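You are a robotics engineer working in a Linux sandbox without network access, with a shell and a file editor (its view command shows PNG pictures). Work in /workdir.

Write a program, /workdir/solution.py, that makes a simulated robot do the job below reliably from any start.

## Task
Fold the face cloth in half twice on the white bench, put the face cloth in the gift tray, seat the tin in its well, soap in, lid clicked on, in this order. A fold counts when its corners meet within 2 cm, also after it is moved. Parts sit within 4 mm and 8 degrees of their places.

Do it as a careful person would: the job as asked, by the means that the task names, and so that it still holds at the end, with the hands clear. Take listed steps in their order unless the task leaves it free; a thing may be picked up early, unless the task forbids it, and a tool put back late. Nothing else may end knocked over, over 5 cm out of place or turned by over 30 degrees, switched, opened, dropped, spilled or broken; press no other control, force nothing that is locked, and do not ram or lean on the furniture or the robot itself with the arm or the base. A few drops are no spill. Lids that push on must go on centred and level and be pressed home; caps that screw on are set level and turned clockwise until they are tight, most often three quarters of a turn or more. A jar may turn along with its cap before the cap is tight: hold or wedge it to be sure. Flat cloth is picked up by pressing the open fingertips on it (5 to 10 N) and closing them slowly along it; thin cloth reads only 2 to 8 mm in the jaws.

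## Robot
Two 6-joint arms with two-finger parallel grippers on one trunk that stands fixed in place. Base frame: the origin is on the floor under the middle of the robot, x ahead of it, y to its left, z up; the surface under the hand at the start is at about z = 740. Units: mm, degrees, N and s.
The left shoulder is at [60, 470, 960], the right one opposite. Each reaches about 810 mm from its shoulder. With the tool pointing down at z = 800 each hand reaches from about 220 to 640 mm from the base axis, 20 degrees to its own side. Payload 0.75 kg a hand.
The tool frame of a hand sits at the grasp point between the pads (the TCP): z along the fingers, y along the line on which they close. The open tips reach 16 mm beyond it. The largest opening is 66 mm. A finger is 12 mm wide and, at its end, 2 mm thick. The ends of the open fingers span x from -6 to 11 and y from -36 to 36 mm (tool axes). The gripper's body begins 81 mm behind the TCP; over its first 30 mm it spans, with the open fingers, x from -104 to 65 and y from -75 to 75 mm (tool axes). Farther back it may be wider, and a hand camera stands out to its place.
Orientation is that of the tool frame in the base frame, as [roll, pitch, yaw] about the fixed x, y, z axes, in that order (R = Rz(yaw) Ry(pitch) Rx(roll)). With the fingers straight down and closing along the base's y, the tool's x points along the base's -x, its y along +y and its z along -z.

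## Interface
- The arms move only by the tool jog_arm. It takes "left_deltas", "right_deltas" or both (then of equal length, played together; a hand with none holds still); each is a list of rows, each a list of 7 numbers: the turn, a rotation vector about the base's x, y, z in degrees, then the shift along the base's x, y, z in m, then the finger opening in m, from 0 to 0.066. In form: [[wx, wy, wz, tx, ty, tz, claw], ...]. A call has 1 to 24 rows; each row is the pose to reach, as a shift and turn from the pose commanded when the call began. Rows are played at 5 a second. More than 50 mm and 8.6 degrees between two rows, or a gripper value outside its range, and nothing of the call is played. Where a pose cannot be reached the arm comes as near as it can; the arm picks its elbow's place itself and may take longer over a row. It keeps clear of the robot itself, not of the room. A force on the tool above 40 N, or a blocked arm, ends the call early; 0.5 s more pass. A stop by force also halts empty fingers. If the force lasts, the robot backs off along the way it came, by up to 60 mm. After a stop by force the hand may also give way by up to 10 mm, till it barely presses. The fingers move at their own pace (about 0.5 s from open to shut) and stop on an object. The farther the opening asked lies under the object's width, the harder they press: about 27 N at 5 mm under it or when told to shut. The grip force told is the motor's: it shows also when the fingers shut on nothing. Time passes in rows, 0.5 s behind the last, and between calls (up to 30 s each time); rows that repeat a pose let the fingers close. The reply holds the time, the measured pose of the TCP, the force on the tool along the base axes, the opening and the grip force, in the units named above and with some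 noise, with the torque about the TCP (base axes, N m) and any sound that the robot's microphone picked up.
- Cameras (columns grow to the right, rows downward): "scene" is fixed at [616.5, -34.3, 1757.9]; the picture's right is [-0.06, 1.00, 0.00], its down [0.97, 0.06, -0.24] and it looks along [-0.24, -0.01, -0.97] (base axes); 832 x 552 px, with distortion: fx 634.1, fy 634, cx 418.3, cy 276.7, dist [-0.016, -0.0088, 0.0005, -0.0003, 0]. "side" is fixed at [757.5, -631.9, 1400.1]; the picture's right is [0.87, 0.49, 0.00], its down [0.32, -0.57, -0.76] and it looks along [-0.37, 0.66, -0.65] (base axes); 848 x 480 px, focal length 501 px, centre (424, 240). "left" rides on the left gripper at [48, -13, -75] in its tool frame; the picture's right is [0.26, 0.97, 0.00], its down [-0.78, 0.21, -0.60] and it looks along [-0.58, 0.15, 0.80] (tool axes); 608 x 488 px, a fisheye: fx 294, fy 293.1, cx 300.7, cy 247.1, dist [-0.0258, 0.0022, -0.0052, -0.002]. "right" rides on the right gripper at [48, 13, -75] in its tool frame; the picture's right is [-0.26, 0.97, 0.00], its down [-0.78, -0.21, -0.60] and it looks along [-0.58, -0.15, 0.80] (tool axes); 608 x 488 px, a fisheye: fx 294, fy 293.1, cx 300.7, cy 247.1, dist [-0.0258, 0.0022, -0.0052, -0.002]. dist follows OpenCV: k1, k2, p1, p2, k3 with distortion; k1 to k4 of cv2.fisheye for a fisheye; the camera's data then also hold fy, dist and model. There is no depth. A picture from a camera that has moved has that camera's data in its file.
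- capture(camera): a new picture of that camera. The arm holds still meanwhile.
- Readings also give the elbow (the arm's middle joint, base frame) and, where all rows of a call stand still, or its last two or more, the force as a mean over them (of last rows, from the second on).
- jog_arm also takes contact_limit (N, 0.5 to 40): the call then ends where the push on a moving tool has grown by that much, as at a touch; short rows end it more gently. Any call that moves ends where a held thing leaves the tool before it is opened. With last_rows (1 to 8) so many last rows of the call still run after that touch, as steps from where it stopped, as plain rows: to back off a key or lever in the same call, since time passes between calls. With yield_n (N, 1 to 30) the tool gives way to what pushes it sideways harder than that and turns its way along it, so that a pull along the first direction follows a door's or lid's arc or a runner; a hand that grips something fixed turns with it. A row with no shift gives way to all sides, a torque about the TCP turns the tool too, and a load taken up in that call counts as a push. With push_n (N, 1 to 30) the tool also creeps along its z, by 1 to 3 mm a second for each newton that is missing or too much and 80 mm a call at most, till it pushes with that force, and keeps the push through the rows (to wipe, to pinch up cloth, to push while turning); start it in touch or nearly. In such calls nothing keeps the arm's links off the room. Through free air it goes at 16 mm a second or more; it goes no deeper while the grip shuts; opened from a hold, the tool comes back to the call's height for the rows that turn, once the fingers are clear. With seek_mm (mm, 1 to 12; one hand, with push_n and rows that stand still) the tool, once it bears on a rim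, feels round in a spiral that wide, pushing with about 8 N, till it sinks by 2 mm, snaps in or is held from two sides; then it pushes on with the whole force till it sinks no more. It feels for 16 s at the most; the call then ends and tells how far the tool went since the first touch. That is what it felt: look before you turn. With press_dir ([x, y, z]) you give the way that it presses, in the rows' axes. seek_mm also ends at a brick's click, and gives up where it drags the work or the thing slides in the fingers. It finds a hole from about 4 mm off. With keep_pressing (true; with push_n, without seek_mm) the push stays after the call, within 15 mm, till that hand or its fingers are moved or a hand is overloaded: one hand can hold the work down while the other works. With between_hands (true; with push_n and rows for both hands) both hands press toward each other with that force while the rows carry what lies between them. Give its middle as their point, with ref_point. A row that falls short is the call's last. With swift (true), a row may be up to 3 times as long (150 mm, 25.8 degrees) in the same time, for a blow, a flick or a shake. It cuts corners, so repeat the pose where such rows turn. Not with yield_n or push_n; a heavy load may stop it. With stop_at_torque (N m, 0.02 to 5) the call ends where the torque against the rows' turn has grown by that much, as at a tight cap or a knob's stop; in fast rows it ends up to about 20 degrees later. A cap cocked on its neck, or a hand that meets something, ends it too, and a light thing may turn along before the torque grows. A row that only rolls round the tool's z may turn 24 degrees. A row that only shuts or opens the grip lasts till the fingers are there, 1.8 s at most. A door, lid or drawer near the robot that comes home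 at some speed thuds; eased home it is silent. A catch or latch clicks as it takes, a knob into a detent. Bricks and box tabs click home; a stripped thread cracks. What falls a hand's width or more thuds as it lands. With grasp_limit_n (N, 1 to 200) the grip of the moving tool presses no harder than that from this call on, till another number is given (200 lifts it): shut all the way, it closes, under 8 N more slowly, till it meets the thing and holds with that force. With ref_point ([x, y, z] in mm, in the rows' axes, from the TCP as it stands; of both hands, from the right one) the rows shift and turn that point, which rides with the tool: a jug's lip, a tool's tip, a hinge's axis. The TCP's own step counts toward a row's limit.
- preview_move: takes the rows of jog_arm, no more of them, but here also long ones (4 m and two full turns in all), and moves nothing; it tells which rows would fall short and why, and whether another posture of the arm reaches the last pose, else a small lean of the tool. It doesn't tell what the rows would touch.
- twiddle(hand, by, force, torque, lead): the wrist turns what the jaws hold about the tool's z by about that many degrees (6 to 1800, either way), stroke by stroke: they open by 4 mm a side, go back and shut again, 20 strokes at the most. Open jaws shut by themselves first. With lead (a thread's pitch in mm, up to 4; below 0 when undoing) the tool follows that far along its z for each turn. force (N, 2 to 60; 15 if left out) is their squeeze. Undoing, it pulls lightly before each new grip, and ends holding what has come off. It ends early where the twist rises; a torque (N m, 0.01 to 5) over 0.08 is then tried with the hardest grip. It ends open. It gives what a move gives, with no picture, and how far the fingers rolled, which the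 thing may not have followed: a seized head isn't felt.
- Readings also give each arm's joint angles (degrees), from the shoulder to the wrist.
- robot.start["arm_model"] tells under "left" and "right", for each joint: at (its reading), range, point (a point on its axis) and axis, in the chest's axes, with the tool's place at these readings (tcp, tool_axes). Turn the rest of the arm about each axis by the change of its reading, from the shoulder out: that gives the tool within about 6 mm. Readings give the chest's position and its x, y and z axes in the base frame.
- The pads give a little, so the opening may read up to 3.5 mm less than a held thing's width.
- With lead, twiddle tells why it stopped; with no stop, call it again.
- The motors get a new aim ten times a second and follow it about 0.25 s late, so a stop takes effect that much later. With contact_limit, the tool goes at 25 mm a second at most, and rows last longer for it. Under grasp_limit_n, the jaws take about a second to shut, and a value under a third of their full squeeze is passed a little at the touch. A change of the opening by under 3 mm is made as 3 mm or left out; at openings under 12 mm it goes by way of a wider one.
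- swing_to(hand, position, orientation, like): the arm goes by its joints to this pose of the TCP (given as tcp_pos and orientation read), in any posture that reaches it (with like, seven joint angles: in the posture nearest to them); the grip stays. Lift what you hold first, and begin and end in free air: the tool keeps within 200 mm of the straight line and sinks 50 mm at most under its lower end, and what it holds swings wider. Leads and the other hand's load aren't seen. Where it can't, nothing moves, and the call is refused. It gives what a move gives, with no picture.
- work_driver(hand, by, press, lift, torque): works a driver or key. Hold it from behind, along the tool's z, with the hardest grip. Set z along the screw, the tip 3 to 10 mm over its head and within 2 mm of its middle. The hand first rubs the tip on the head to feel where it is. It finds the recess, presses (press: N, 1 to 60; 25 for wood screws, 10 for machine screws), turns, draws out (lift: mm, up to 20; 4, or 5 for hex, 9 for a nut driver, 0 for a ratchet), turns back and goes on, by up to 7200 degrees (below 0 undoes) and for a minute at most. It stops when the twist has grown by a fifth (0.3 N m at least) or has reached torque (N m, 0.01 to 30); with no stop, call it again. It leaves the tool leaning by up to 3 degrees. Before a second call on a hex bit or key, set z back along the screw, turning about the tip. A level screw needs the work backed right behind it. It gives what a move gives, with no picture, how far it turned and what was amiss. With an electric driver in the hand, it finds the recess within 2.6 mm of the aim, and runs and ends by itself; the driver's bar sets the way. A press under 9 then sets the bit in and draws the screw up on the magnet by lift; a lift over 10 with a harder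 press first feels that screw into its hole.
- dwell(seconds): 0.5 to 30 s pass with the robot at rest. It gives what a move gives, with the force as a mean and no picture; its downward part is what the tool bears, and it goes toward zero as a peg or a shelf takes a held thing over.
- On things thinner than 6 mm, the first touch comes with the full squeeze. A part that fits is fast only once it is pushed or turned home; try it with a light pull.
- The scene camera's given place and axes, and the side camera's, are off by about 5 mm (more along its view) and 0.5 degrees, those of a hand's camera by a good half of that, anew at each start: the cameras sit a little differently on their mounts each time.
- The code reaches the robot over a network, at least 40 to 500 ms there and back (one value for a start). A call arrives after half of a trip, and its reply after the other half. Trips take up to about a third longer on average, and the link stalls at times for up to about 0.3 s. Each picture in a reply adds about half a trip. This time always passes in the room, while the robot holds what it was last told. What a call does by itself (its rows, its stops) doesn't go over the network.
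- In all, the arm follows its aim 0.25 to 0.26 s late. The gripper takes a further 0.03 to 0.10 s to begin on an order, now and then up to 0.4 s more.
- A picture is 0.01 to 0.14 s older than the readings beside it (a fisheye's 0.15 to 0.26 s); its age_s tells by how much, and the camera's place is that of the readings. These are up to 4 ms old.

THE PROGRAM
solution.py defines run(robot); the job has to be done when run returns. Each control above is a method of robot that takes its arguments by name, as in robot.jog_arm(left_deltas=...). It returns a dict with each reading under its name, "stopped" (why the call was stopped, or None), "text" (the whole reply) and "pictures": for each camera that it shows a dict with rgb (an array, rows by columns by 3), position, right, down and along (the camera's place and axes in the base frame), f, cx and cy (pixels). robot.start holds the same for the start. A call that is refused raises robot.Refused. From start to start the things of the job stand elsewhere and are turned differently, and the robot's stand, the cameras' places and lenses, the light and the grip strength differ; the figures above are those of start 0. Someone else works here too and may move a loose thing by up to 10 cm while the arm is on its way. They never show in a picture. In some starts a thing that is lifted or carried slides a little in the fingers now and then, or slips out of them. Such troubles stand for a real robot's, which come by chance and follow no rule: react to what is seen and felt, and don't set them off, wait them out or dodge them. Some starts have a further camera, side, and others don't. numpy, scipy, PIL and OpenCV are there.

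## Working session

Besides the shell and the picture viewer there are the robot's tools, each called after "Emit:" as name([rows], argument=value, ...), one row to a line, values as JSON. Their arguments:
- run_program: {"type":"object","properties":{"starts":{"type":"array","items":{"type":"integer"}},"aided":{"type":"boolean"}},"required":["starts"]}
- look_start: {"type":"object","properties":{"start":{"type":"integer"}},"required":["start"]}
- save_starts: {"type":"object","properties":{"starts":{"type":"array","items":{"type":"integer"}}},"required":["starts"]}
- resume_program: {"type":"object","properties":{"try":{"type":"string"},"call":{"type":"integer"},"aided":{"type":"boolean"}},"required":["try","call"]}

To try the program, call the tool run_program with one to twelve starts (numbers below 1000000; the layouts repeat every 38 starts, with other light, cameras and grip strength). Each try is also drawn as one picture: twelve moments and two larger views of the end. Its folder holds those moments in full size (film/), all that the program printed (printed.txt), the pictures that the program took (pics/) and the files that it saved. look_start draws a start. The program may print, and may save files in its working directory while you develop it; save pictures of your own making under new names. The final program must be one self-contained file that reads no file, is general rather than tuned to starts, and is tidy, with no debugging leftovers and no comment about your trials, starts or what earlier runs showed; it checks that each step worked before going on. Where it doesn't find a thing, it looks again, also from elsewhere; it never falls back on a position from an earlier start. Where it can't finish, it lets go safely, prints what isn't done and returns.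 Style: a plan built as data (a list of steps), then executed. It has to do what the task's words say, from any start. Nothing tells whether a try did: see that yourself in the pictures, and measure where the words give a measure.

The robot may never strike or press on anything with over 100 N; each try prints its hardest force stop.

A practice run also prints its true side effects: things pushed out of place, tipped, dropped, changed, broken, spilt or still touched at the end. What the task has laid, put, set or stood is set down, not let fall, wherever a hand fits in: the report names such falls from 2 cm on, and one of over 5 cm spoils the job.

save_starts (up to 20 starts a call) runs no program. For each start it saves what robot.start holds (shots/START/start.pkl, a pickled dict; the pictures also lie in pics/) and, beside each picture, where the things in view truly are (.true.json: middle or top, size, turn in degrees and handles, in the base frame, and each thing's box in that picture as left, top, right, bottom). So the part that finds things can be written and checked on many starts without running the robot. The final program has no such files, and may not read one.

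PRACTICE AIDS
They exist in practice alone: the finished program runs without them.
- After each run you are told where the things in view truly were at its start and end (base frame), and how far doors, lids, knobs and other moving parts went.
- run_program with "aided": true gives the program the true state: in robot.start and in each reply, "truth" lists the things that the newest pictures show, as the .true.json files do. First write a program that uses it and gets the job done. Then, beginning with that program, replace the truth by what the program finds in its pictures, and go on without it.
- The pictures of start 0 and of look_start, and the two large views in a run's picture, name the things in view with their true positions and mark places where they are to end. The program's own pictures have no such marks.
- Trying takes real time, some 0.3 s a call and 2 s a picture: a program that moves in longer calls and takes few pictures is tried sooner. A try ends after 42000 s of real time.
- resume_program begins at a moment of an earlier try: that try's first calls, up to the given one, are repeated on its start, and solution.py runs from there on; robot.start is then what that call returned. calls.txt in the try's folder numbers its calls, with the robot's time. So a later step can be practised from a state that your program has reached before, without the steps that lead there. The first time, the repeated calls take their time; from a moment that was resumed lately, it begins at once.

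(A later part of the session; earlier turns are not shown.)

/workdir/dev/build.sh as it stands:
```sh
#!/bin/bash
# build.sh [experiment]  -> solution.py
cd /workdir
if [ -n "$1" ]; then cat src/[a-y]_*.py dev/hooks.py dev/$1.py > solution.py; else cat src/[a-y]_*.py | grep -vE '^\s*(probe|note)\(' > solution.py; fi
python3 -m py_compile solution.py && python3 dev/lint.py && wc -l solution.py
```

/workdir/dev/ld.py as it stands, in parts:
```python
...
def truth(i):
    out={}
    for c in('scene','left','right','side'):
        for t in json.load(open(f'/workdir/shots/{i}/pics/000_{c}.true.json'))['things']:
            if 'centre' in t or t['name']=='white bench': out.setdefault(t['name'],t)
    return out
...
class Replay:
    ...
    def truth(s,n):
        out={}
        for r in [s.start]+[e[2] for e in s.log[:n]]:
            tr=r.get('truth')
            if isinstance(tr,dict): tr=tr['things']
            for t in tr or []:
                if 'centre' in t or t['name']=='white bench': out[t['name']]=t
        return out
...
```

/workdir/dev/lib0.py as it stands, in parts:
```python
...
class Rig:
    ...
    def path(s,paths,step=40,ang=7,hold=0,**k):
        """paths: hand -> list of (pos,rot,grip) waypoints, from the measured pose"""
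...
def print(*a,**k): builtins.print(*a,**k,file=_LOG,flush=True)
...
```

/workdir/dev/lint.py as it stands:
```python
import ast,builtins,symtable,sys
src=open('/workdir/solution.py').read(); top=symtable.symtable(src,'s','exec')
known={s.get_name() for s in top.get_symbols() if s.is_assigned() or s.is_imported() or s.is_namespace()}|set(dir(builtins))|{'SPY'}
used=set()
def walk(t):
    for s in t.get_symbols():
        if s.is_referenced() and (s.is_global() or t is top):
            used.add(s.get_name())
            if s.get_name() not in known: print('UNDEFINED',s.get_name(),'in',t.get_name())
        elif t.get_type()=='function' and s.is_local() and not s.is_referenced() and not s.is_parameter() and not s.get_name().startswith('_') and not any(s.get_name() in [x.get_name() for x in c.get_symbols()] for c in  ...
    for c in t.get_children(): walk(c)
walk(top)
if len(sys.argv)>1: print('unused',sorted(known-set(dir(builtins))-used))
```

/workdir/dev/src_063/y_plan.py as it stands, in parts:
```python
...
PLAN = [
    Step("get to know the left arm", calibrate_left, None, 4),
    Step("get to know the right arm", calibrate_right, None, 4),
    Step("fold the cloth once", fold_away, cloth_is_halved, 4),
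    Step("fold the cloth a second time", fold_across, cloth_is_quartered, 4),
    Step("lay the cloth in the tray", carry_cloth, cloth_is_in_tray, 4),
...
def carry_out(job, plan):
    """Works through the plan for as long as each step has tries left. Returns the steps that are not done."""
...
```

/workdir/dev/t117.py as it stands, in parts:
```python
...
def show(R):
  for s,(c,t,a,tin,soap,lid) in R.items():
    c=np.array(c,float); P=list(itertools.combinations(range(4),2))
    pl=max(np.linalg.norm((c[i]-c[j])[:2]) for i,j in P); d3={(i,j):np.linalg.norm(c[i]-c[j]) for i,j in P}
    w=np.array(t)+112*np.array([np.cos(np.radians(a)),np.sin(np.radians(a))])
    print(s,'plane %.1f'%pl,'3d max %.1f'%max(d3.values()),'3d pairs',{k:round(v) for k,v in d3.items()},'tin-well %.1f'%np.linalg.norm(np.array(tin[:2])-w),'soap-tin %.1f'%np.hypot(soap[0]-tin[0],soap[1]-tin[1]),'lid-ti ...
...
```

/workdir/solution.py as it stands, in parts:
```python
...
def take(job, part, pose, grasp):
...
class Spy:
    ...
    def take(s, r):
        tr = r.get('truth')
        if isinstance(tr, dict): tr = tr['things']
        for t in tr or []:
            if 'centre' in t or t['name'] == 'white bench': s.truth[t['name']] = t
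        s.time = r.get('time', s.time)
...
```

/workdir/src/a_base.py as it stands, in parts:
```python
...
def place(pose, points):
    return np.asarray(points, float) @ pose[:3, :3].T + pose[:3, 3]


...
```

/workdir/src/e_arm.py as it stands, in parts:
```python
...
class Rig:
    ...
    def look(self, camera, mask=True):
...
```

```bash
cd /workdir; cat dev/resume2.py; grep -n -B3 "DROPPED soap" runs/066_start2603/out.txt runs/066_start2612/out.txt | cut -c1-150; grep -E "^(25[3-6]) " runs/066_start2600/out.txt | cut -c1-120; grep -E "^(255|256) " runs/066_start2600/calls.txt; grep -l "resume\|STATES" dev/x*.py
```

```text
# ---- resume support without pictures
def run(robot):
    global SPY
    t=robot.start['time']; tcp=np.array(robot.start['left_tcp_pos'])
    S=min(STATES,key=lambda s:abs(s['time']-t)+np.abs(tcp-s['tcp']).sum()); print(S['run'],'dt %.1f'%(t-S['time']),np.abs(tcp-S['tcp']).max().round(1),end=' ')
    SPY=Spy(robot); SPY.truth={**S['truth'],**SPY.truth}; SPY.W=S['W']; SPY.extra={}; now=robot.start
    pics={c:robot.capture(camera=c)['pictures'][c]['rgb'] for c in S['start']['pictures']}
    SPY.start={**S['start'],'pictures':{c:{**p,'rgb':pics[c]} for c,p in S['start']['pictures'].items()}}
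    job=SPY.job=Job(SPY); rig=job.rig; job.tray,job.near_edge,rig.fixed=S['tray'],S['near_edge'],S['fixed']
    for h,a in rig.arms.items():
        a.offsets,a.shift,a.mount=S['cal'][h]; a.read(now); a.opening=float(np.clip(a.width,0,OPEN))
    try: experiment(job)
    except Exception: builtins.print(traceback.format_exc().split('\n')[-2][-200:]); note(traceback.format_exc())
    finally:
        for e in SPY.log:
            for p in e[2].get('pictures', {}).values(): p.pop('rgb', None)
        cal = {h: (a.offsets, a.shift, a.mount) for h, a in job.rig.arms.items()}
        pickle.dump(dict(start=S['start'], log=SPY.log, cal=cal, fixed=job.rig.fixed, tray=job.tray, extra=SPY.extra, source=S['run']), open('log.pkl', 'wb'))
runs/066_start2603/out.txt-247-180 jog_arm t 341.8  l n13 [346.6 471.7 979. ] F[ 5.4 -1.4  0.3] w65.9 
runs/066_start2603/out.txt-248-181 jog_arm t 343.1  r n3 [ 342.3 -478.5  985.3] F[-2.6 -0.3 -0.9] w65.5 
runs/066_start2603/out.txt-249-182 capture scene
runs/066_start2603/out.txt:250:DROPPED soap [453.0, 110.0, 775.0] 31
--
runs/066_start2612/out.txt-314-232 jog_arm t 425.3  l n14 [338.7 480.5 972.5] F[-0.8 -0.3 -3.7] w66.0 
runs/066_start2612/out.txt-315-233 jog_arm t 426.5  r n3 [ 343.8 -477.1  985.2] F[ 0.2 -0.2  0.1] w66.0 
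runs/066_start2612/out.txt-316-234 capture scene
runs/066_start2612/out.txt:317:DROPPED soap [376.0, 247.0, 758.0] 0
--
runs/066_start2612/out.txt-342-253 jog_arm t 463.4  l n12 [340.9 479.4 978.6] F[ 6.  -0.3  0.7] w66.0 
runs/066_start2612/out.txt-343-254 jog_arm t 464.5  r n3 [ 343.8 -477.1  985.2] F[-0.2 -0.1  0.7] w66.0 
runs/066_start2612/out.txt-344-255 capture scene
runs/066_start2612/out.txt:345:DROPPED soap [458.0, 157.0, 775.0] 29
253 jog_arm t 589.0  l n16 [545.3  89.3 822. ] F[-10.4   7.9   0.9] w65.9 
254 capture left
255 jog_arm t 593.5  l n14 [341.7 471.2 973.4] F[6.5 0.8 0.6] w65.9 
256 capture scene
255 593.5 s jog_arm
256 593.9 s capture
```

```bash
cd /workdir; cat > dev/x35.py <<'E'
def experiment(job):
    job.free_spot=np.array([job.near_edge+63,-20,740.]); job.rig.look('scene')
    job.last_seen['soap']=place(SPY.W,SPY.truth['round soap']['centre'])+[8,-8,0]
    left=carry_out(job,[PLAN[6]._replace(tries=4)])
    if left: print('FAILED',left[0].name)
E
dev/rbuild2.sh x35 066_start2603:181 066_start2600:255 066_start2612:254
```

```text
2011 solution.py066_start2603 280.0 [0.82493438 4.72089049]
066_start2600 280.0 [-1.17391226  7.24318958]
066_start2612 280.0 [ 1.63154666 -3.34120332]
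```

Emit:
resume_program(try="066_start2603", call=181, aided=true)

```text
start 2603: the program ran to its end; ended at 445 s after 53 calls; force stops 0; side effects: none; picture: runs/067_start2603/film.png
truly, at the start (base frame, mm): face cloth middle [516.0, -221.0, 743.0], its own corners [[322.0, -114.0, 743.0], [407.0, -404.0, 743.0], [700.0, -324.0, 743.0], [615.0, -34.0, 743.0]], 100% lying open; white bench top [680.0, 190.0, 740.0], turned -90.0 degrees; gift tray top [551.0, 245.0, 745.0], turned -92.0 degrees; gift tray middle [550.0, 207.0, 754.0], turned -92.0 degrees; soap tin middle [325.0, 295.0, 760.0], turned -153.0 degrees; round soap middle [359.0, 213.0, 758.0], turned 89.0 degrees; soap tin lid middle [340.0, 73.0, 752.0], turned -75.0 degrees; tin board middle [359.0, 213.0, 743.0], turned -91.0 degrees; folded yellow t-shirt middle [503.0, 556.0, 775.0], turned -89.0 degrees; folded yellow t-shirt middle [520.0, 561.0, 755.0], turned -91.0 degrees; shirt board middle [510.0, 560.0, 743.0], turned -90.0 degrees
truly, at the end (base frame, mm): face cloth middle [546.0, 242.0, 759.0], its own corners [[493.0, 321.0, 753.0], [491.0, 320.0, 759.0], [496.0, 321.0, 770.0], [493.0, 318.0, 748.0]], 27% lying open; white bench top [680.0, 190.0, 740.0], turned -90.0 degrees; gift tray top [551.0, 245.0, 745.0], turned -92.0 degrees; gift tray middle [550.0, 207.0, 754.0], turned -92.0 degrees; soap tin middle [545.0, 95.0, 759.0], turned -109.0 degrees; round soap middle [544.0, 94.0, 760.0], turned 149.0 degrees; soap tin lid middle [340.0, 73.0, 752.0], turned -75.0 degrees; tin board middle [359.0, 213.0, 743.0], turned -91.0 degrees
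066_start2603 dt 0.0 0.2 put the soap in the tin: the soap had tumbled and has been set down
put the soap in the tin: not achieved in this attempt
```

Emit:
resume_program(try="066_start2600", call=255, aided=true)

```text
start 2600: the program ran to its end; ended at 677 s after 39 calls; force stops 0; side effects: none; picture: runs/068_start2600/film.png
truly, at the start (base frame, mm): face cloth middle [510.0, -221.0, 743.0], its own corners [[323.0, -102.0, 743.0], [389.0, -397.0, 743.0], [687.0, -335.0, 743.0], [620.0, -41.0, 743.0]], 100% lying open; white bench top [680.0, 190.0, 740.0], turned -90.0 degrees; gift tray top [579.0, 231.0, 745.0], turned -102.0 degrees; gift tray middle [572.0, 195.0, 754.0], turned -102.0 degrees; soap tin middle [366.0, 295.0, 760.0], turned 90.0 degrees; round soap middle [366.0, 205.0, 758.0], turned 90.0 degrees; soap tin lid middle [317.0, 132.0, 751.0], turned 95.0 degrees; tin board middle [366.0, 205.0, 743.0], turned -90.0 degrees; folded yellow t-shirt middle [504.0, 556.0, 775.0], turned -89.0 degrees
truly, at the end (base frame, mm): face cloth middle [580.0, 240.0, 759.0], its own corners [[527.0, 318.0, 754.0], [528.0, 325.0, 760.0], [535.0, 318.0, 772.0], [529.0, 319.0, 748.0]], 27% lying open; white bench top [680.0, 190.0, 740.0], turned -90.0 degrees; gift tray top [580.0, 232.0, 745.0], turned -102.0 degrees; gift tray middle [572.0, 195.0, 754.0], turned -102.0 degrees; soap tin middle [549.0, 85.0, 759.0], turned -135.0 degrees; round soap middle [550.0, 84.0, 760.0], turned 131.0 degrees; soap tin lid middle [317.0, 132.0, 751.0], turned 94.0 degrees; tin board middle [366.0, 205.0, 743.0], turned -90.0 degrees
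066_start2600 dt 0.0 0.3
```

```bash
cd /workdir; dev/build.sh && python3 dev/m11.py 0 5 14 30 && python3 dev/m12.py | head -3; cp solution.py dev/sol_069.py; rm -rf dev/src_069; cp -r src dev/src_069; grep -nE "probe|note\(|SPY|truth|open\(" solution.py; awk 'length>140' solution.py | wc -l
```

```text
1878 solution.py
0:425,22  5:474,50  14:474,86  30:425,50  0 ['30->13 z-2 m13 l14 J5min 99', '90->32 z2 m12 l14 J5min 99', '25->13 z-1 m28 l10 J5min 99', '55->12 z2 m42 l0 J5min 99']
2 ['30->0 z1 m37 l10 J5min 99', '90->22 z2 m23 l25 J5min 99', '25->0 z1 m21 l10 J5min 99', '55->12 z2 m34 l0 J5min 99']
4 ['30->13 z-2 m14 l14 J5min 99', '90->22 z2 m35 l25 J5min 99', '25->13 z-2 m17 l10 J5min 99', '55->13 z-2 m8 l40 J5min 99']
0
```

Emit:
run_program(starts=[260,261,262,263,264,265,266,267,268,269,270,271])

```text
start 260: the program ran to its end; ended at 1167 s after 548 calls; force stops 1, the hardest at 45 N; side effects: none; picture: runs/069_start260/film.png
truly, at the start (base frame, mm): face cloth middle [486.0, -108.0, 743.0], its own corners [[303.0, 17.0, 743.0], [360.0, -280.0, 743.0], [660.0, -227.0, 743.0], [601.0, 69.0, 743.0]], 100% lying open; white bench top [680.0, 290.0, 740.0], turned -90.0 degrees; gift tray top [587.0, 353.0, 745.0], turned -91.0 degrees; gift tray middle [587.0, 315.0, 754.0], turned -91.0 degrees; soap tin middle [312.0, 419.0, 758.0], turned -103.0 degrees; round soap middle [366.0, 305.0, 758.0], turned 90.0 degrees; soap tin lid middle [344.0, 152.0, 750.0], turned 108.0 degrees; tin board middle [366.0, 305.0, 743.0], turned -90.0 degrees
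truly, at the end (base frame, mm): face cloth middle [538.0, 361.0, 758.0], its own corners [[483.0, 446.0, 756.0], [474.0, 431.0, 759.0], [485.0, 430.0, 770.0], [483.0, 442.0, 748.0]], 28% lying open; white bench top [680.0, 290.0, 740.0], turned -90.0 degrees; gift tray top [537.0, 364.0, 745.0], turned -100.0 degrees; gift tray middle [530.0, 327.0, 754.0], turned -100.0 degrees; soap tin middle [497.0, 147.0, 754.0], turned -179.0 degrees; round soap middle [495.0, 146.0, 764.0], turned 129.0 degrees; soap tin lid middle [354.0, 23.0, 746.0], turned -32.0 degrees; tin board middle [357.0, 308.0, 743.0], turned -93.0 degrees; folded yellow t-shirt middle [503.0, 656.0, 775.0], turned -89.0 degrees; folded yellow t-shirt middle [520.0, 661.0, 755.0], turned -91.0 degrees; shirt board middle [510.0, 660.0, 743.0], turned -90.0 degrees
put the soap in the tin: move stopped: stopped in row 7 (left hand): the held thing left the tool; the commanded pose is now the measured one
set the lid on the tin: move stopped: stopped in row 2 (left hand): the force on the tool passed its limit at 45 N (the readings are from after the stop); the commanded pose is now the measured one
set the lid on the tin: not achieved in this attempt
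set the lid on the tin: the well is out of reach with this hold
set the lid on the tin: not achieved in this attempt
set the lid on the tin: not achieved in this attempt
set the lid on the tin: the lid does not go in
set the lid on the tin: not achieved in this attempt
set the lid on the tin: the lid had tumbled and has been set down
set the lid on the tin: not achieved in this attempt
set the lid on the tin: the lid does not go in
set the lid on the tin: not achieved in this attempt
set the lid on the tin: the lid does not go in
set the lid on the tin: not achieved in this attempt
set the lid on the tin: the lid does not go in
set the lid on the tin: not achieved in this attempt
Not done: set the lid on the tin; click the lid on.

start 261: the program ran to its end; ended at 347 s after 168 calls; force stops 0; side effects: none; picture: runs/069_start261/film.png
truly, at the start (base frame, mm): face cloth middle [501.0, -93.0, 743.0], its own corners [[333.0, 51.0, 743.0], [356.0, -250.0, 743.0], [660.0, -232.0, 743.0], [635.0, 69.0, 743.0]], 100% lying open; white bench top [680.0, 290.0, 740.0], turned -90.0 degrees; gift tray top [561.0, 332.0, 745.0], turned -86.0 degrees; gift tray middle [564.0, 294.0, 754.0], turned -86.0 degrees; soap tin middle [341.0, 411.0, 760.0], turned -123.0 degrees; round soap middle [348.0, 309.0, 758.0], turned 87.0 degrees; soap tin lid middle [343.0, 219.0, 752.0], turned 87.0 degrees; tin board middle [348.0, 309.0, 743.0], turned -93.0 degrees
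truly, at the end (base frame, mm): face cloth middle [560.0, 335.0, 759.0], its own corners [[489.0, 398.0, 753.0], [492.0, 407.0, 759.0], [493.0, 404.0, 770.0], [491.0, 396.0, 748.0]], 26% lying open; white bench top [680.0, 290.0, 740.0], turned -90.0 degrees; gift tray top [561.0, 332.0, 745.0], turned -86.0 degrees; gift tray middle [563.0, 294.0, 754.0], turned -86.0 degrees; soap tin middle [570.0, 183.0, 759.0], turned -59.0 degrees; round soap middle [568.0, 182.0, 760.0], turned 145.0 degrees; soap tin lid middle [570.0, 183.0, 770.0], turned 156.0 degrees; tin board middle [348.0, 309.0, 743.0], turned -93.0 degrees; folded yellow t-shirt middle [504.0, 656.0, 775.0], turned -89.0 degrees; folded yellow t-shirt middle [521.0, 661.0, 755.0], turned -91.0 degrees; shirt board middle [510.0, 660.0, 743.0], turned -90.0 degrees
All done.

start 262: the program ran to its end; ended at 304 s after 180 calls; force stops 0; side effects: none; picture: runs/069_start262/film.png
truly, at the start (base frame, mm): face cloth middle [495.0, -196.0, 743.0], its own corners [[304.0, -83.0, 743.0], [380.0, -376.0, 743.0], [676.0, -304.0, 743.0], [599.0, -12.0, 743.0]], 100% lying open; white bench top [680.0, 190.0, 740.0], turned -90.0 degrees; gift tray top [560.0, 246.0, 745.0], turned -95.0 degrees; gift tray middle [557.0, 209.0, 754.0], turned -95.0 degrees; soap tin middle [348.0, 319.0, 760.0], turned -130.0 degrees; round soap middle [366.0, 205.0, 758.0], turned 90.0 degrees; soap tin lid middle [335.0, 85.0, 751.0], turned 18.0 degrees; tin board middle [366.0, 205.0, 743.0], turned -90.0 degrees; folded yellow t-shirt middle [504.0, 556.0, 775.0], turned -89.0 degrees; folded yellow t-shirt middle [521.0, 561.0, 755.0], turned -91.0 degrees; shirt board middle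 [510.0, 560.0, 743.0], turned -90.0 degrees
truly, at the end (base frame, mm): face cloth middle [565.0, 246.0, 759.0], its own corners [[506.0, 320.0, 756.0], [503.0, 321.0, 762.0], [515.0, 320.0, 770.0], [506.0, 320.0, 748.0]], 26% lying open; white bench top [680.0, 190.0, 740.0], turned -90.0 degrees; gift tray top [560.0, 246.0, 745.0], turned -95.0 degrees; gift tray middle [557.0, 209.0, 754.0], turned -95.0 degrees; soap tin middle [545.0, 98.0, 759.0], turned -59.0 degrees; round soap middle [545.0, 98.0, 760.0], turned 153.0 degrees; soap tin lid middle [545.0, 98.0, 770.0], turned 16.0 degrees; folded yellow t-shirt middle [504.0, 556.0, 775.0], turned -89.0 degrees; folded yellow t-shirt middle [521.0, 561.0, 755.0], turned -91.0 degrees; shirt board middle [510.0, 560.0, 743.0], turned -90.0 degrees; tin board middle [366.0, 205.0, 743.0], turned -90.0 degrees
All done.

start 263: the program ran to its end; ended at 338 s after 189 calls; force stops 0; side effects: none; picture: runs/069_start263/film.png
truly, at the start (base frame, mm): face cloth middle [539.0, -171.0, 743.0], its own corners [[342.0, -70.0, 743.0], [435.0, -357.0, 743.0], [726.0, -268.0, 743.0], [632.0, 19.0, 743.0]], 100% lying open; white bench top [730.0, 240.0, 740.0], turned -90.0 degrees; gift tray top [606.0, 284.0, 745.0], turned -92.0 degrees; gift tray middle [605.0, 247.0, 754.0], turned -92.0 degrees; soap tin middle [355.0, 372.0, 757.0], turned -97.0 degrees; round soap middle [416.0, 255.0, 758.0], turned 90.0 degrees; soap tin lid middle [380.0, 107.0, 750.0], turned -104.0 degrees; tin board middle [416.0, 255.0, 743.0], turned -90.0 degrees; folded yellow t-shirt middle [553.0, 606.0, 775.0], turned -89.0 degrees; folded yellow t-shirt middle [570.0, 611.0, 755.0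], turned -91.0 degrees; shirt board middle [560.0, 610.0, 743.0], turned -90.0 degrees
truly, at the end (base frame, mm): face cloth middle [614.0, 286.0, 759.0], its own corners [[544.0, 352.0, 756.0], [539.0, 347.0, 759.0], [543.0, 351.0, 772.0], [553.0, 342.0, 752.0]], 27% lying open; white bench top [730.0, 240.0, 740.0], turned -90.0 degrees; gift tray top [606.0, 284.0, 745.0], turned -92.0 degrees; gift tray middle [605.0, 247.0, 754.0], turned -92.0 degrees; soap tin middle [600.0, 134.0, 759.0], turned -24.0 degrees; round soap middle [601.0, 134.0, 760.0], turned 142.0 degrees; soap tin lid middle [600.0, 134.0, 770.0], turned -106.0 degrees; folded yellow t-shirt middle [553.0, 606.0, 775.0], turned -89.0 degrees; tin board middle [416.0, 255.0, 743.0], turned -90.0 degrees; folded yellow t-shirt middle [570.0, 611.0, 755.0], turned -91.0 degrees; shirt board middle [560.0, 610.0, 743.0], turned -90.0 degrees
put the soap in the tin: the soap has moved
put the soap in the tin: not achieved in this attempt
All done.

start 264: the program ran to its end; ended at 449 s after 230 calls; force stops 0; side effects: none; picture: runs/069_start264/film.png
truly, at the start (base frame, mm): face cloth middle [533.0, -148.0, 743.0], its own corners [[358.0, -12.0, 743.0], [396.0, -312.0, 743.0], [698.0, -279.0, 743.0], [659.0, 21.0, 743.0]], 100% lying open; white bench top [680.0, 190.0, 740.0], turned -90.0 degrees; gift tray top [558.0, 258.0, 745.0], turned -88.0 degrees; gift tray middle [560.0, 221.0, 754.0], turned -88.0 degrees; soap tin middle [294.0, 304.0, 757.0], turned 112.0 degrees; round soap middle [356.0, 215.0, 758.0], turned 92.0 degrees; soap tin lid middle [308.0, 87.0, 750.0], turned 37.0 degrees; tin board middle [356.0, 215.0, 743.0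], turned -88.0 degrees; folded yellow t-shirt middle [504.0, 556.0, 775.0], turned -89.0 degrees
truly, at the end (base frame, mm): face cloth middle [554.0, 260.0, 759.0], its own corners [[487.0, 329.0, 755.0], [483.0, 328.0, 760.0], [486.0, 321.0, 770.0], [494.0, 330.0, 748.0]], 27% lying open; white bench top [680.0, 190.0, 740.0], turned -90.0 degrees; gift tray top [558.0, 258.0, 745.0], turned -88.0 degrees; gift tray middle [559.0, 221.0, 754.0], turned -88.0 degrees; soap tin middle [562.0, 109.0, 759.0], turned -136.0 degrees; round soap middle [564.0, 108.0, 760.0], turned 27.0 degrees; soap tin lid middle [562.0, 109.0, 770.0], turned 20.0 degrees; folded yellow t-shirt middle [504.0, 556.0, 775.0], turned -89.0 degrees; folded yellow t-shirt middle [521.0, 561.0, 755.0], turned -91.0 degrees; shirt board middle [510.0, 560.0, 743.0], turned -90.0 degrees; tin board middle [356.0, 216.0, 743.0], turned -88.0 degrees
seat the tin in its well: move stopped: stopped in row 10 (left hand): the held thing left the tool; the commanded pose is now the measured one
seat the tin in its well: not achieved in this attempt
put the soap in the tin: the soap has moved
put the soap in the tin: not achieved in this attempt
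All done.

start 265: the program ran to its end; ended at 325 s after 171 calls; force stops 0; side effects: none; picture: runs/069_start265/film.png
truly, at the start (base frame, mm): face cloth middle [532.0, -252.0, 743.0], its own corners [[369.0, -102.0, 743.0], [382.0, -403.0, 743.0], [686.0, -396.0, 743.0], [672.0, -94.0, 743.0]], 100% lying open; white bench top [680.0, 140.0, 740.0], turned -90.0 degrees; gift tray top [575.0, 181.0, 745.0], turned -97.0 degrees; gift tray middle [571.0, 144.0, 754.0], turned -97.0 degrees; soap tin middle [346.0, 227.0, 760.0], turned 19.0 degrees; round soap middle [366.0, 155.0, 758.0], turned 90.0 degrees; soap tin lid middle [333.0, 16.0, 750.0], turned 111.0 degrees; tin board middle [366.0, 155.0, 743.0], turned -90.0 degrees
truly, at the end (base frame, mm): face cloth middle [574.0, 178.0, 759.0], its own corners [[524.0, 264.0, 757.0], [519.0, 255.0, 763.0], [524.0, 256.0, 771.0], [521.0, 259.0, 748.0]], 28% lying open; white bench top [680.0, 140.0, 740.0], turned -90.0 degrees; gift tray top [575.0, 182.0, 745.0], turned -97.0 degrees; gift tray middle [570.0, 145.0, 754.0], turned -97.0 degrees; soap tin middle [557.0, 34.0, 759.0], turned 74.0 degrees; round soap middle [555.0, 36.0, 760.0], turned 155.0 degrees; soap tin lid middle [557.0, 34.0, 770.0], turned 170.0 degrees; folded yellow t-shirt middle [503.0, 506.0, 775.0], turned -89.0 degrees; folded yellow t-shirt middle [520.0, 511.0, 755.0], turned -91.0 degrees; shirt board middle [510.0, 510.0, 743.0], turned -90.0 degrees; tin board middle [366.0, 155.0, 743.0], turned -90.0 degrees
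All done.

start 266: the program ran to its end; ended at 333 s after 167 calls; force stops 0; side effects: none; picture: runs/069_start266/film.png
truly, at the start (base frame, mm): face cloth middle [528.0, -172.0, 743.0], its own corners [[333.0, -66.0, 743.0], [420.0, -355.0, 743.0], [712.0, -274.0, 743.0], [626.0, 15.0, 743.0]], 100% lying open; white bench top [680.0, 190.0, 740.0], turned -90.0 degrees; gift tray top [572.0, 247.0, 745.0], turned -95.0 degrees; gift tray middle [569.0, 210.0, 754.0], turned -95.0 degrees; soap tin middle [330.0, 313.0, 760.0], turned -129.0 degrees; round soap middle [366.0, 205.0, 758.0], turned 90.0 degrees; soap tin lid middle [318.0, 130.0, 752.0], turned -172.0 degrees; tin board middle [366.0, 205.0, 743.0], turned -90.0 degrees
truly, at the end (base frame, mm): face cloth middle [570.0, 250.0, 758.0], its own corners [[507.0, 319.0, 756.0], [509.0, 328.0, 761.0], [520.0, 323.0, 771.0], [510.0, 325.0, 748.0]], 27% lying open; white bench top [680.0, 190.0, 740.0], turned -90.0 degrees; gift tray top [571.0, 249.0, 745.0], turned -96.0 degrees; gift tray middle [567.0, 211.0, 754.0], turned -96.0 degrees; soap tin middle [555.0, 101.0, 759.0], turned -51.0 degrees; round soap middle [554.0, 101.0, 760.0], turned 157.0 degrees; soap tin lid middle [555.0, 101.0, 770.0], turned -73.0 degrees; folded yellow t-shirt middle [504.0, 556.0, 775.0], turned -89.0 degrees; folded yellow t-shirt middle [521.0, 561.0, 755.0], turned -91.0 degrees; shirt board middle [510.0, 560.0, 743.0], turned -90.0 degrees; tin board middle [366.0, 205.0, 743.0], turned -90.0 degrees
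All done.

start 267: the program ran to its end; ended at 414 s after 191 calls; force stops 0; side effects: none; picture: runs/069_start267/film.png
truly, at the start (base frame, mm): face cloth middle [504.0, -229.0, 743.0], its own corners [[309.0, -124.0, 743.0], [396.0, -413.0, 743.0], [689.0, -330.0, 743.0], [601.0, -41.0, 743.0]], 100% lying open; white bench top [630.0, 140.0, 740.0], turned -90.0 degrees; gift tray top [532.0, 207.0, 745.0], turned -90.0 degrees; gift tray middle [532.0, 169.0, 754.0], turned -90.0 degrees; soap tin middle [289.0, 269.0, 760.0], turned 101.0 degrees; round soap middle [316.0, 155.0, 758.0], turned 90.0 degrees; soap tin lid middle [293.0, 33.0, 752.0], turned 10.0 degrees; tin board middle [316.0, 155.0, 743.0], turned -90.0 degrees; folded yellow t-shirt middle [454.0, 506.0, 775.0], turned -89.0 degrees; folded yellow t-shirt middle [471.0, 511.0, 755.0], turned -91.0 degrees
truly, at the end (base frame, mm): face cloth middle [535.0, 209.0, 758.0], its own corners [[471.0, 282.0, 756.0], [462.0, 271.0, 757.0], [468.0, 272.0, 771.0], [471.0, 282.0, 748.0]], 28% lying open; white bench top [630.0, 140.0, 740.0], turned -90.0 degrees; gift tray top [531.0, 208.0, 745.0], turned -90.0 degrees; gift tray middle [531.0, 170.0, 754.0], turned -90.0 degrees; soap tin middle [530.0, 59.0, 759.0], turned -157.0 degrees; round soap middle [528.0, 58.0, 760.0], turned 64.0 degrees; soap tin lid middle [530.0, 59.0, 770.0], turned 37.0 degrees; folded yellow t-shirt middle [454.0, 506.0, 775.0], turned -89.0 degrees; folded yellow t-shirt middle [471.0, 511.0, 755.0], turned -91.0 degrees; shirt board middle [460.0, 510.0, 743.0], turned -90.0 degrees; tin board middle [316.0, 155.0, 743.0], turned -90.0 degrees
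seat the tin in its well: move stopped: stopped in row 4 (left hand): the held thing left the tool; the commanded pose is now the measured one
seat the tin in its well: not achieved in this attempt
All done.

start 268: the program ran to its end; ended at 320 s after 184 calls; force stops 0; side effects: none; picture: runs/069_start268/film.png
truly, at the start (base frame, mm): face cloth middle [535.0, -55.0, 743.0], its own corners [[354.0, 73.0, 743.0], [406.0, -224.0, 743.0], [706.0, -178.0, 743.0], [654.0, 119.0, 743.0]], 100% lying open; white bench top [680.0, 290.0, 740.0], turned -90.0 degrees; gift tray top [560.0, 337.0, 745.0], turned -95.0 degrees; gift tray middle [557.0, 300.0, 754.0], turned -95.0 degrees; soap tin middle [366.0, 395.0, 760.0], turned 90.0 degrees; round soap middle [366.0, 305.0, 758.0], turned 90.0 degrees; soap tin lid middle [340.0, 192.0, 752.0], turned 126.0 degrees; tin board middle [366.0, 305.0, 743.0], turned -90.0 degrees; folded yellow t-shirt middle [504.0, 656.0, 775.0], turned -89.0 degrees; folded yellow t-shirt middle [521.0, 661.0, 755.0], turned -91.0 degrees
truly, at the end (base frame, mm): face cloth middle [559.0, 334.0, 758.0], its own corners [[503.0, 414.0, 755.0], [501.0, 411.0, 761.0], [512.0, 407.0, 772.0], [505.0, 412.0, 748.0]], 27% lying open; white bench top [680.0, 290.0, 740.0], turned -90.0 degrees; gift tray top [560.0, 337.0, 745.0], turned -95.0 degrees; gift tray middle [557.0, 300.0, 754.0], turned -95.0 degrees; soap tin middle [546.0, 188.0, 759.0], turned 162.0 degrees; round soap middle [547.0, 188.0, 760.0], turned 29.0 degrees; soap tin lid middle [546.0, 188.0, 770.0], turned -158.0 degrees; tin board middle [366.0, 305.0, 743.0], turned -90.0 degrees; folded yellow t-shirt middle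 [504.0, 656.0, 775.0], turned -89.0 degrees; folded yellow t-shirt middle [521.0, 661.0, 755.0], turned -91.0 degrees; shirt board middle [510.0, 660.0, 743.0], turned -90.0 degrees
seat the tin in its well: the tin has moved
seat the tin in its well: not achieved in this attempt
All done.

start 269: the program ran to its end; ended at 306 s after 170 calls; force stops 0; side effects: none; picture: runs/069_start269/film.png
truly, at the start (base frame, mm): face cloth middle [547.0, -192.0, 743.0], its own corners [[358.0, -76.0, 743.0], [430.0, -370.0, 743.0], [726.0, -303.0, 743.0], [654.0, -10.0, 743.0]], 100% lying open; white bench top [680.0, 190.0, 740.0], turned -90.0 degrees; gift tray top [585.0, 233.0, 745.0], turned -105.0 degrees; gift tray middle [575.0, 197.0, 754.0], turned -105.0 degrees; soap tin middle [311.0, 336.0, 758.0], turned 29.0 degrees; round soap middle [366.0, 205.0, 758.0], turned 90.0 degrees; soap tin lid middle [332.0, 109.0, 752.0], turned -157.0 degrees; tin board middle [366.0, 205.0, 743.0], turned -90.0 degrees; folded yellow t-shirt middle [503.0, 556.0, 775.0], turned -89.0 degrees; folded yellow t-shirt middle [520.0, 561.0, 755.0], turned -91.0 degrees; shirt board middle [510.0, 560.0, 743.0], turned -90.0 degrees
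truly, at the end (base frame, mm): face cloth middle [588.0, 235.0, 759.0], its own corners [[536.0, 317.0, 756.0], [530.0, 311.0, 759.0], [534.0, 309.0, 773.0], [536.0, 314.0, 748.0]], 27% lying open; white bench top [680.0, 190.0, 740.0], turned -90.0 degrees; gift tray top [585.0, 233.0, 745.0], turned -105.0 degrees; gift tray middle [575.0, 197.0, 754.0], turned -105.0 degrees; soap tin middle [546.0, 89.0, 759.0], turned 114.0 degrees; round soap middle [548.0, 89.0, 760.0], turned 151.0 degrees; soap tin lid middle [546.0, 89.0, 770.0], turned -101.0 degrees; folded yellow t-shirt middle [503.0, 556.0, 775.0], turned -89.0 degrees; folded yellow t-shirt middle [520.0, 561.0, 755.0], turned -91.0 degrees; shirt board middle [510.0, 560.0, 743.0], turned -90.0 degrees; tin board middle [366.0, 205.0, 743.0], turned -90.0 degrees
All done.

start 270: the program ran to its end; ended at 318 s after 176 calls; force stops 0; side effects: none; picture: runs/069_start270/film.png
truly, at the start (base frame, mm): face cloth middle [502.0, -126.0, 743.0], its own corners [[343.0, 29.0, 743.0], [348.0, -273.0, 743.0], [652.0, -274.0, 743.0], [647.0, 28.0, 743.0]], 100% lying open; white bench top [680.0, 290.0, 740.0], turned -90.0 degrees; gift tray top [564.0, 348.0, 745.0], turned -90.0 degrees; gift tray middle [564.0, 311.0, 754.0], turned -90.0 degrees; soap tin middle [352.0, 421.0, 760.0], turned 68.0 degrees; round soap middle [366.0, 305.0, 758.0], turned 90.0 degrees; soap tin lid middle [331.0, 190.0, 752.0], turned 15.0 degrees; tin board middle [366.0, 305.0, 743.0], turned -90.0 degrees
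truly, at the end (base frame, mm): face cloth middle [557.0, 350.0, 758.0], its own corners [[499.0, 420.0, 754.0], [491.0, 425.0, 760.0], [503.0, 427.0, 768.0], [500.0, 421.0, 748.0]], 27% lying open; white bench top [680.0, 290.0, 740.0], turned -90.0 degrees; gift tray top [564.0, 348.0, 745.0], turned -90.0 degrees; gift tray middle [564.0, 311.0, 754.0], turned -90.0 degrees; soap tin middle [562.0, 199.0, 759.0], turned 133.0 degrees; round soap middle [563.0, 198.0, 760.0], turned 152.0 degrees; soap tin lid middle [562.0, 199.0, 770.0], turned 114.0 degrees; tin board middle [366.0, 305.0, 743.0], turned -90.0 degrees; folded yellow t-shirt middle [503.0, 656.0, 775.0], turned -89.0 degrees; folded yellow t-shirt middle [520.0, 661.0, 755.0], turned -91.0 degrees; shirt board middle [510.0, 660.0, 743.0], turned -90.0 degrees
All done.

start 271: the program ran to its end; ended at 385 s after 204 calls; force stops 0; side effects: none; picture: runs/069_start271/film.png
truly, at the start (base frame, mm): face cloth middle [569.0, -114.0, 743.0], its own corners [[411.0, 41.0, 743.0], [414.0, -261.0, 743.0], [718.0, -263.0, 743.0], [714.0, 39.0, 743.0]], 100% lying open; white bench top [730.0, 290.0, 740.0], turned -90.0 degrees; gift tray top [622.0, 327.0, 745.0], turned -88.0 degrees; gift tray middle [623.0, 289.0, 754.0], turned -88.0 degrees; soap tin middle [409.0, 383.0, 760.0], turned 87.0 degrees; round soap middle [404.0, 293.0, 758.0], turned 87.0 degrees; soap tin lid middle [399.0, 203.0, 752.0], turned 87.0 degrees; tin board middle [404.0, 293.0, 743.0], turned -93.0 degrees
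truly, at the end (base frame, mm): face cloth middle [626.0, 327.0, 759.0], its own corners [[563.0, 397.0, 756.0], [557.0, 398.0, 761.0], [565.0, 394.0, 770.0], [563.0, 395.0, 748.0]], 26% lying open; white bench top [730.0, 290.0, 740.0], turned -90.0 degrees; gift tray top [622.0, 327.0, 745.0], turned -88.0 degrees; gift tray middle [623.0, 290.0, 754.0], turned -88.0 degrees; soap tin middle [624.0, 178.0, 759.0], turned 136.0 degrees; round soap middle [626.0, 179.0, 760.0], turned -173.0 degrees; soap tin lid middle [624.0, 178.0, 770.0], turned 157.0 degrees; tin board middle [404.0, 293.0, 743.0], turned -93.0 degrees; folded yellow t-shirt middle [554.0, 656.0, 775.0], turned -89.0 degrees; folded yellow t-shirt middle [571.0, 661.0, 755.0], turned -91.0 degrees; shirt board middle [560.0, 660.0, 743.0], turned -90.0 degrees
put the soap in the tin: move stopped: stopped in row 3 (left hand): the held thing left the tool; the commanded pose is now the measured one
put the soap in the tin: not achieved in this attempt
All done.
```

```bash
cd /workdir; cmp solution.py dev/sol_069.py && echo same; cat > dev/r069.py <<'E'
import sys; sys.path.insert(0,'/workdir/dev')
import t117
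t117.show({
260:([[483,446,756],[474,431,759],[485,430,770],[483,442,748]],(530,327),-100,(497,147,754),(495,146,764),(354,23,746)),
261:([[489,398,753],[492,407,759],[493,404,770],[491,396,748]],(563,294),-86,(570,183,759),(568,182,760),(570,183,770)),
262:([[506,320,756],[503,321,762],[515,320,770],[506,320,748]],(557,209),-95,(545,98,759),(545,98,760),(545,98,770)),
263:([[544,352,756],[539,347,759],[543,351,772],[553,342,752]],(605,247),-92,(600,134,759),(601,134,760),(600,134,770)),
264:([[487,329,755],[483,328,760],[486,321,770],[494,330,748]],(559,221),-88,(562,109,759),(564,108,760),(562,109,770)),
265:([[524,264,757],[519,255,763],[524,256,771],[521,259,748]],(570,145),-97,(557,34,759),(555,36,760),(557,34,770)),
266:([[507,319,756],[509,328,761],[520,323,771],[510,325,748]],(567,211),-96,(555,101,759),(554,101,760),(555,101,770)),
267:([[471,282,756],[462,271,757],[468,272,771],[471,282,748]],(531,170),-90,(530,59,759),(528,58,760),(530,59,770)),
268:([[503,414,755],[501,411,761],[512,407,772],[505,412,748]],(557,300),-95,(546,188,759),(547,188,760),(546,188,770)),
269:([[536,317,756],[530,311,759],[534,309,773],[536,314,748]],(575,197),-105,(546,89,759),(548,89,760),(546,89,770)),
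270:([[499,420,754],[491,425,760],[503,427,768],[500,421,748]],(564,311),-90,(562,199,759),(563,198,760),(562,199,770)),
271:([[563,397,756],[557,398,761],[565,394,770],[563,395,748]],(623,290),-88,(624,178,759),(626,179,760),(624,178,770)),
})
E
python3 dev/r069.py | sed 's/3d pairs.*}//'
ls runs/069_start260 runs/069_start260/pics | head -120 | tr '\n' ' '; sed -n 95,175p runs/069_start260/calls.txt | tr '\n' ';'
```

```text
same
260 plane 17.5 3d max 25.1  tin-well 71.0 soap-tin 2.2 lid-tin 189.3 754 764 746
261 plane 11.0 3d max 23.5  tin-well 1.1 soap-tin 2.2 lid-tin 0.0 759 760 770
262 plane 12.0 3d max 23.8  tin-well 2.3 soap-tin 0.0 lid-tin 0.0 759 760 770
263 plane 14.9 3d max 24.1  tin-well 1.5 soap-tin 1.0 lid-tin 0.0 759 760 770
264 plane 12.0 3d max 25.1  tin-well 0.9 soap-tin 2.2 lid-tin 0.0 759 760 770
265 plane 10.3 3d max 23.4  tin-well 0.7 soap-tin 2.8 lid-tin 0.0 759 760 770
266 plane 13.6 3d max 25.2  tin-well 1.4 soap-tin 1.0 lid-tin 0.0 759 760 770
267 plane 14.2 3d max 25.3  tin-well 1.4 soap-tin 2.2 lid-tin 0.0 759 760 770
268 plane 11.7 3d max 25.5  tin-well 1.3 soap-tin 1.0 lid-tin 0.0 759 760 770
269 plane 8.5 3d max 25.6  tin-well 0.2 soap-tin 2.0 lid-tin 0.0 759 760 770
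270 plane 12.2 3d max 21.1  tin-well 2.0 soap-tin 1.4 lid-tin 0.0 759 760 770
271 plane 8.9 3d max 22.1  tin-well 2.9 soap-tin 2.2 lid-tin 0.0 759 760 770
runs/069_start260: calls.txt film film.png pics printed.txt solution.py  runs/069_start260/pics: 000_left.json 000_left.png 000_right.json 000_right.png 000_scene.json 000_scene.png 000_side.json 000_side.png 002_scene.json 002_scene.png 004_left.json 004_left.png 007_left.json 007_left.png 009_left.json 009_left.png 012_scene.json 012_scene.png 013_scene.json 013_scene.png 015_right.json 015_right.png 018_right.json 018_right.png 020_right.json 020_right.png 023_scene.json 023_scene.png 030_scene.json 030_scene.png 041_scene.json 041_scene.png 045_left.json 045_left.png 046_right.json 046_right.png 052_scene.json 052_scene.png 053_scene.json 053_scene.png 056_scene.json 056_scene.png 064_left.json 064_left.png 066_left.json 066_left.png 071_scene.json 071_scene.png 072_scene.json 072_scene.png 077_scene.json 077_scene.png 090_scene.json 090_scene.png 097_scene.json 097_scene.png 098_scene.json 098_scene.png 100_left.json 100_left.png 104_left.json 104_left.png 111_left.json 111_left.png 117_left.json 117_left.png 123_left.json 123_left.png 125_scene.json 125_scene.png 127_left.json 127_left.png 130_left.json 130_left.png 136_left.json 136_left.png 142_left.json 142_left.png 150_left.json 150_left.png 152_scene.json 152_scene.png 154_left.json 154_left.png 159_left.json 159_left.png 164_left.json 164_left.png 170_left.json 170_left.png 176_left.json 176_left.png 181_left.json 181_left.png 192_left.json 192_left.png 194_scene.json 194_scene.png 196_left.json 196_left.png 198_left.json 198_left.png 200_left.json 200_left.png 202_left.json 202_left.png 205_left.json 205_left.png 207_left.json 207_left.png 209_left.json 95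 190.4 s jog_arm;96 190.7 s capture;97 192.9 s jog_arm;98 194.5 s jog_arm;99 196.1 s jog_arm;100 197.7 s jog_arm;101 198.0 s capture;102 201.2 s jog_arm;103 201.5 s capture;104 204.3 s jog_arm;105 204.6 s capture;106 205.8 s jog_arm;107 208.4 s jog_arm;108 208.7 s capture;109 210.7 s jog_arm;110 212.6 s jog_arm;111 214.2 s jog_arm;112 218.8 s jog_arm;113 219.1 s capture;114 221.9 s jog_arm;115 224.7 s jog_arm;116 227.5 s jog_arm;117 230.3 s jog_arm;118 230.6 s capture;119 232.9 s jog_arm;120 234.1 s jog_arm;121 235.7 s jog_arm;122 238.9 s jog_arm;123 240.5 s jog_arm;124 244.1 s jog_arm;125 244.4 s capture;126 247.8 s jog_arm;127 248.1 s capture;128 253.1 s jog_arm;129 253.4 s capture;130 257.1 s jog_arm;131 259.7 s jog_arm;132 262.3 s jog_arm;133 262.6 s capture;134 264.5 s jog_arm;135 266.1 s jog_arm;136 267.6 s jog_arm;137 271.3 s jog_arm;138 271.6 s capture;139 274.4 s jog_arm;140 277.1 s jog_arm;141 279.9 s jog_arm;142 282.7 s jog_arm;143 283.0 s capture;144 285.8 s jog_arm;145 288.6 s jog_arm;146 291.4 s jog_arm;147 294.2 s jog_arm;148 294.5 s capture;149 297.8 s jog_arm;150 300.6 s jog_arm;151 303.5 s jog_arm;152 306.2 s jog_arm;153 306.5 s capture;154 308.7 s jog_arm;155 309.8 s jog_arm;156 311.0 s jog_arm;157 316.2 s jog_arm;158 317.8 s jog_arm;159 321.0 s jog_arm;160 322.7 s jog_arm;161 326.3 s jog_arm;162 326.6 s capture;163 329.8 s jog_arm;164 330.1 s capture;165 333.4 s jog_arm;166 333.7 s capture;167 336.9 s jog_arm;168 337.2 s capture;169 340.4 s jog_arm;170 340.7 s capture;171 343.8 s jog_arm;172 344.1 s capture;173 355.1 s jog_arm;174 355.3 s capture;175 360.4 s jog_arm;
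```

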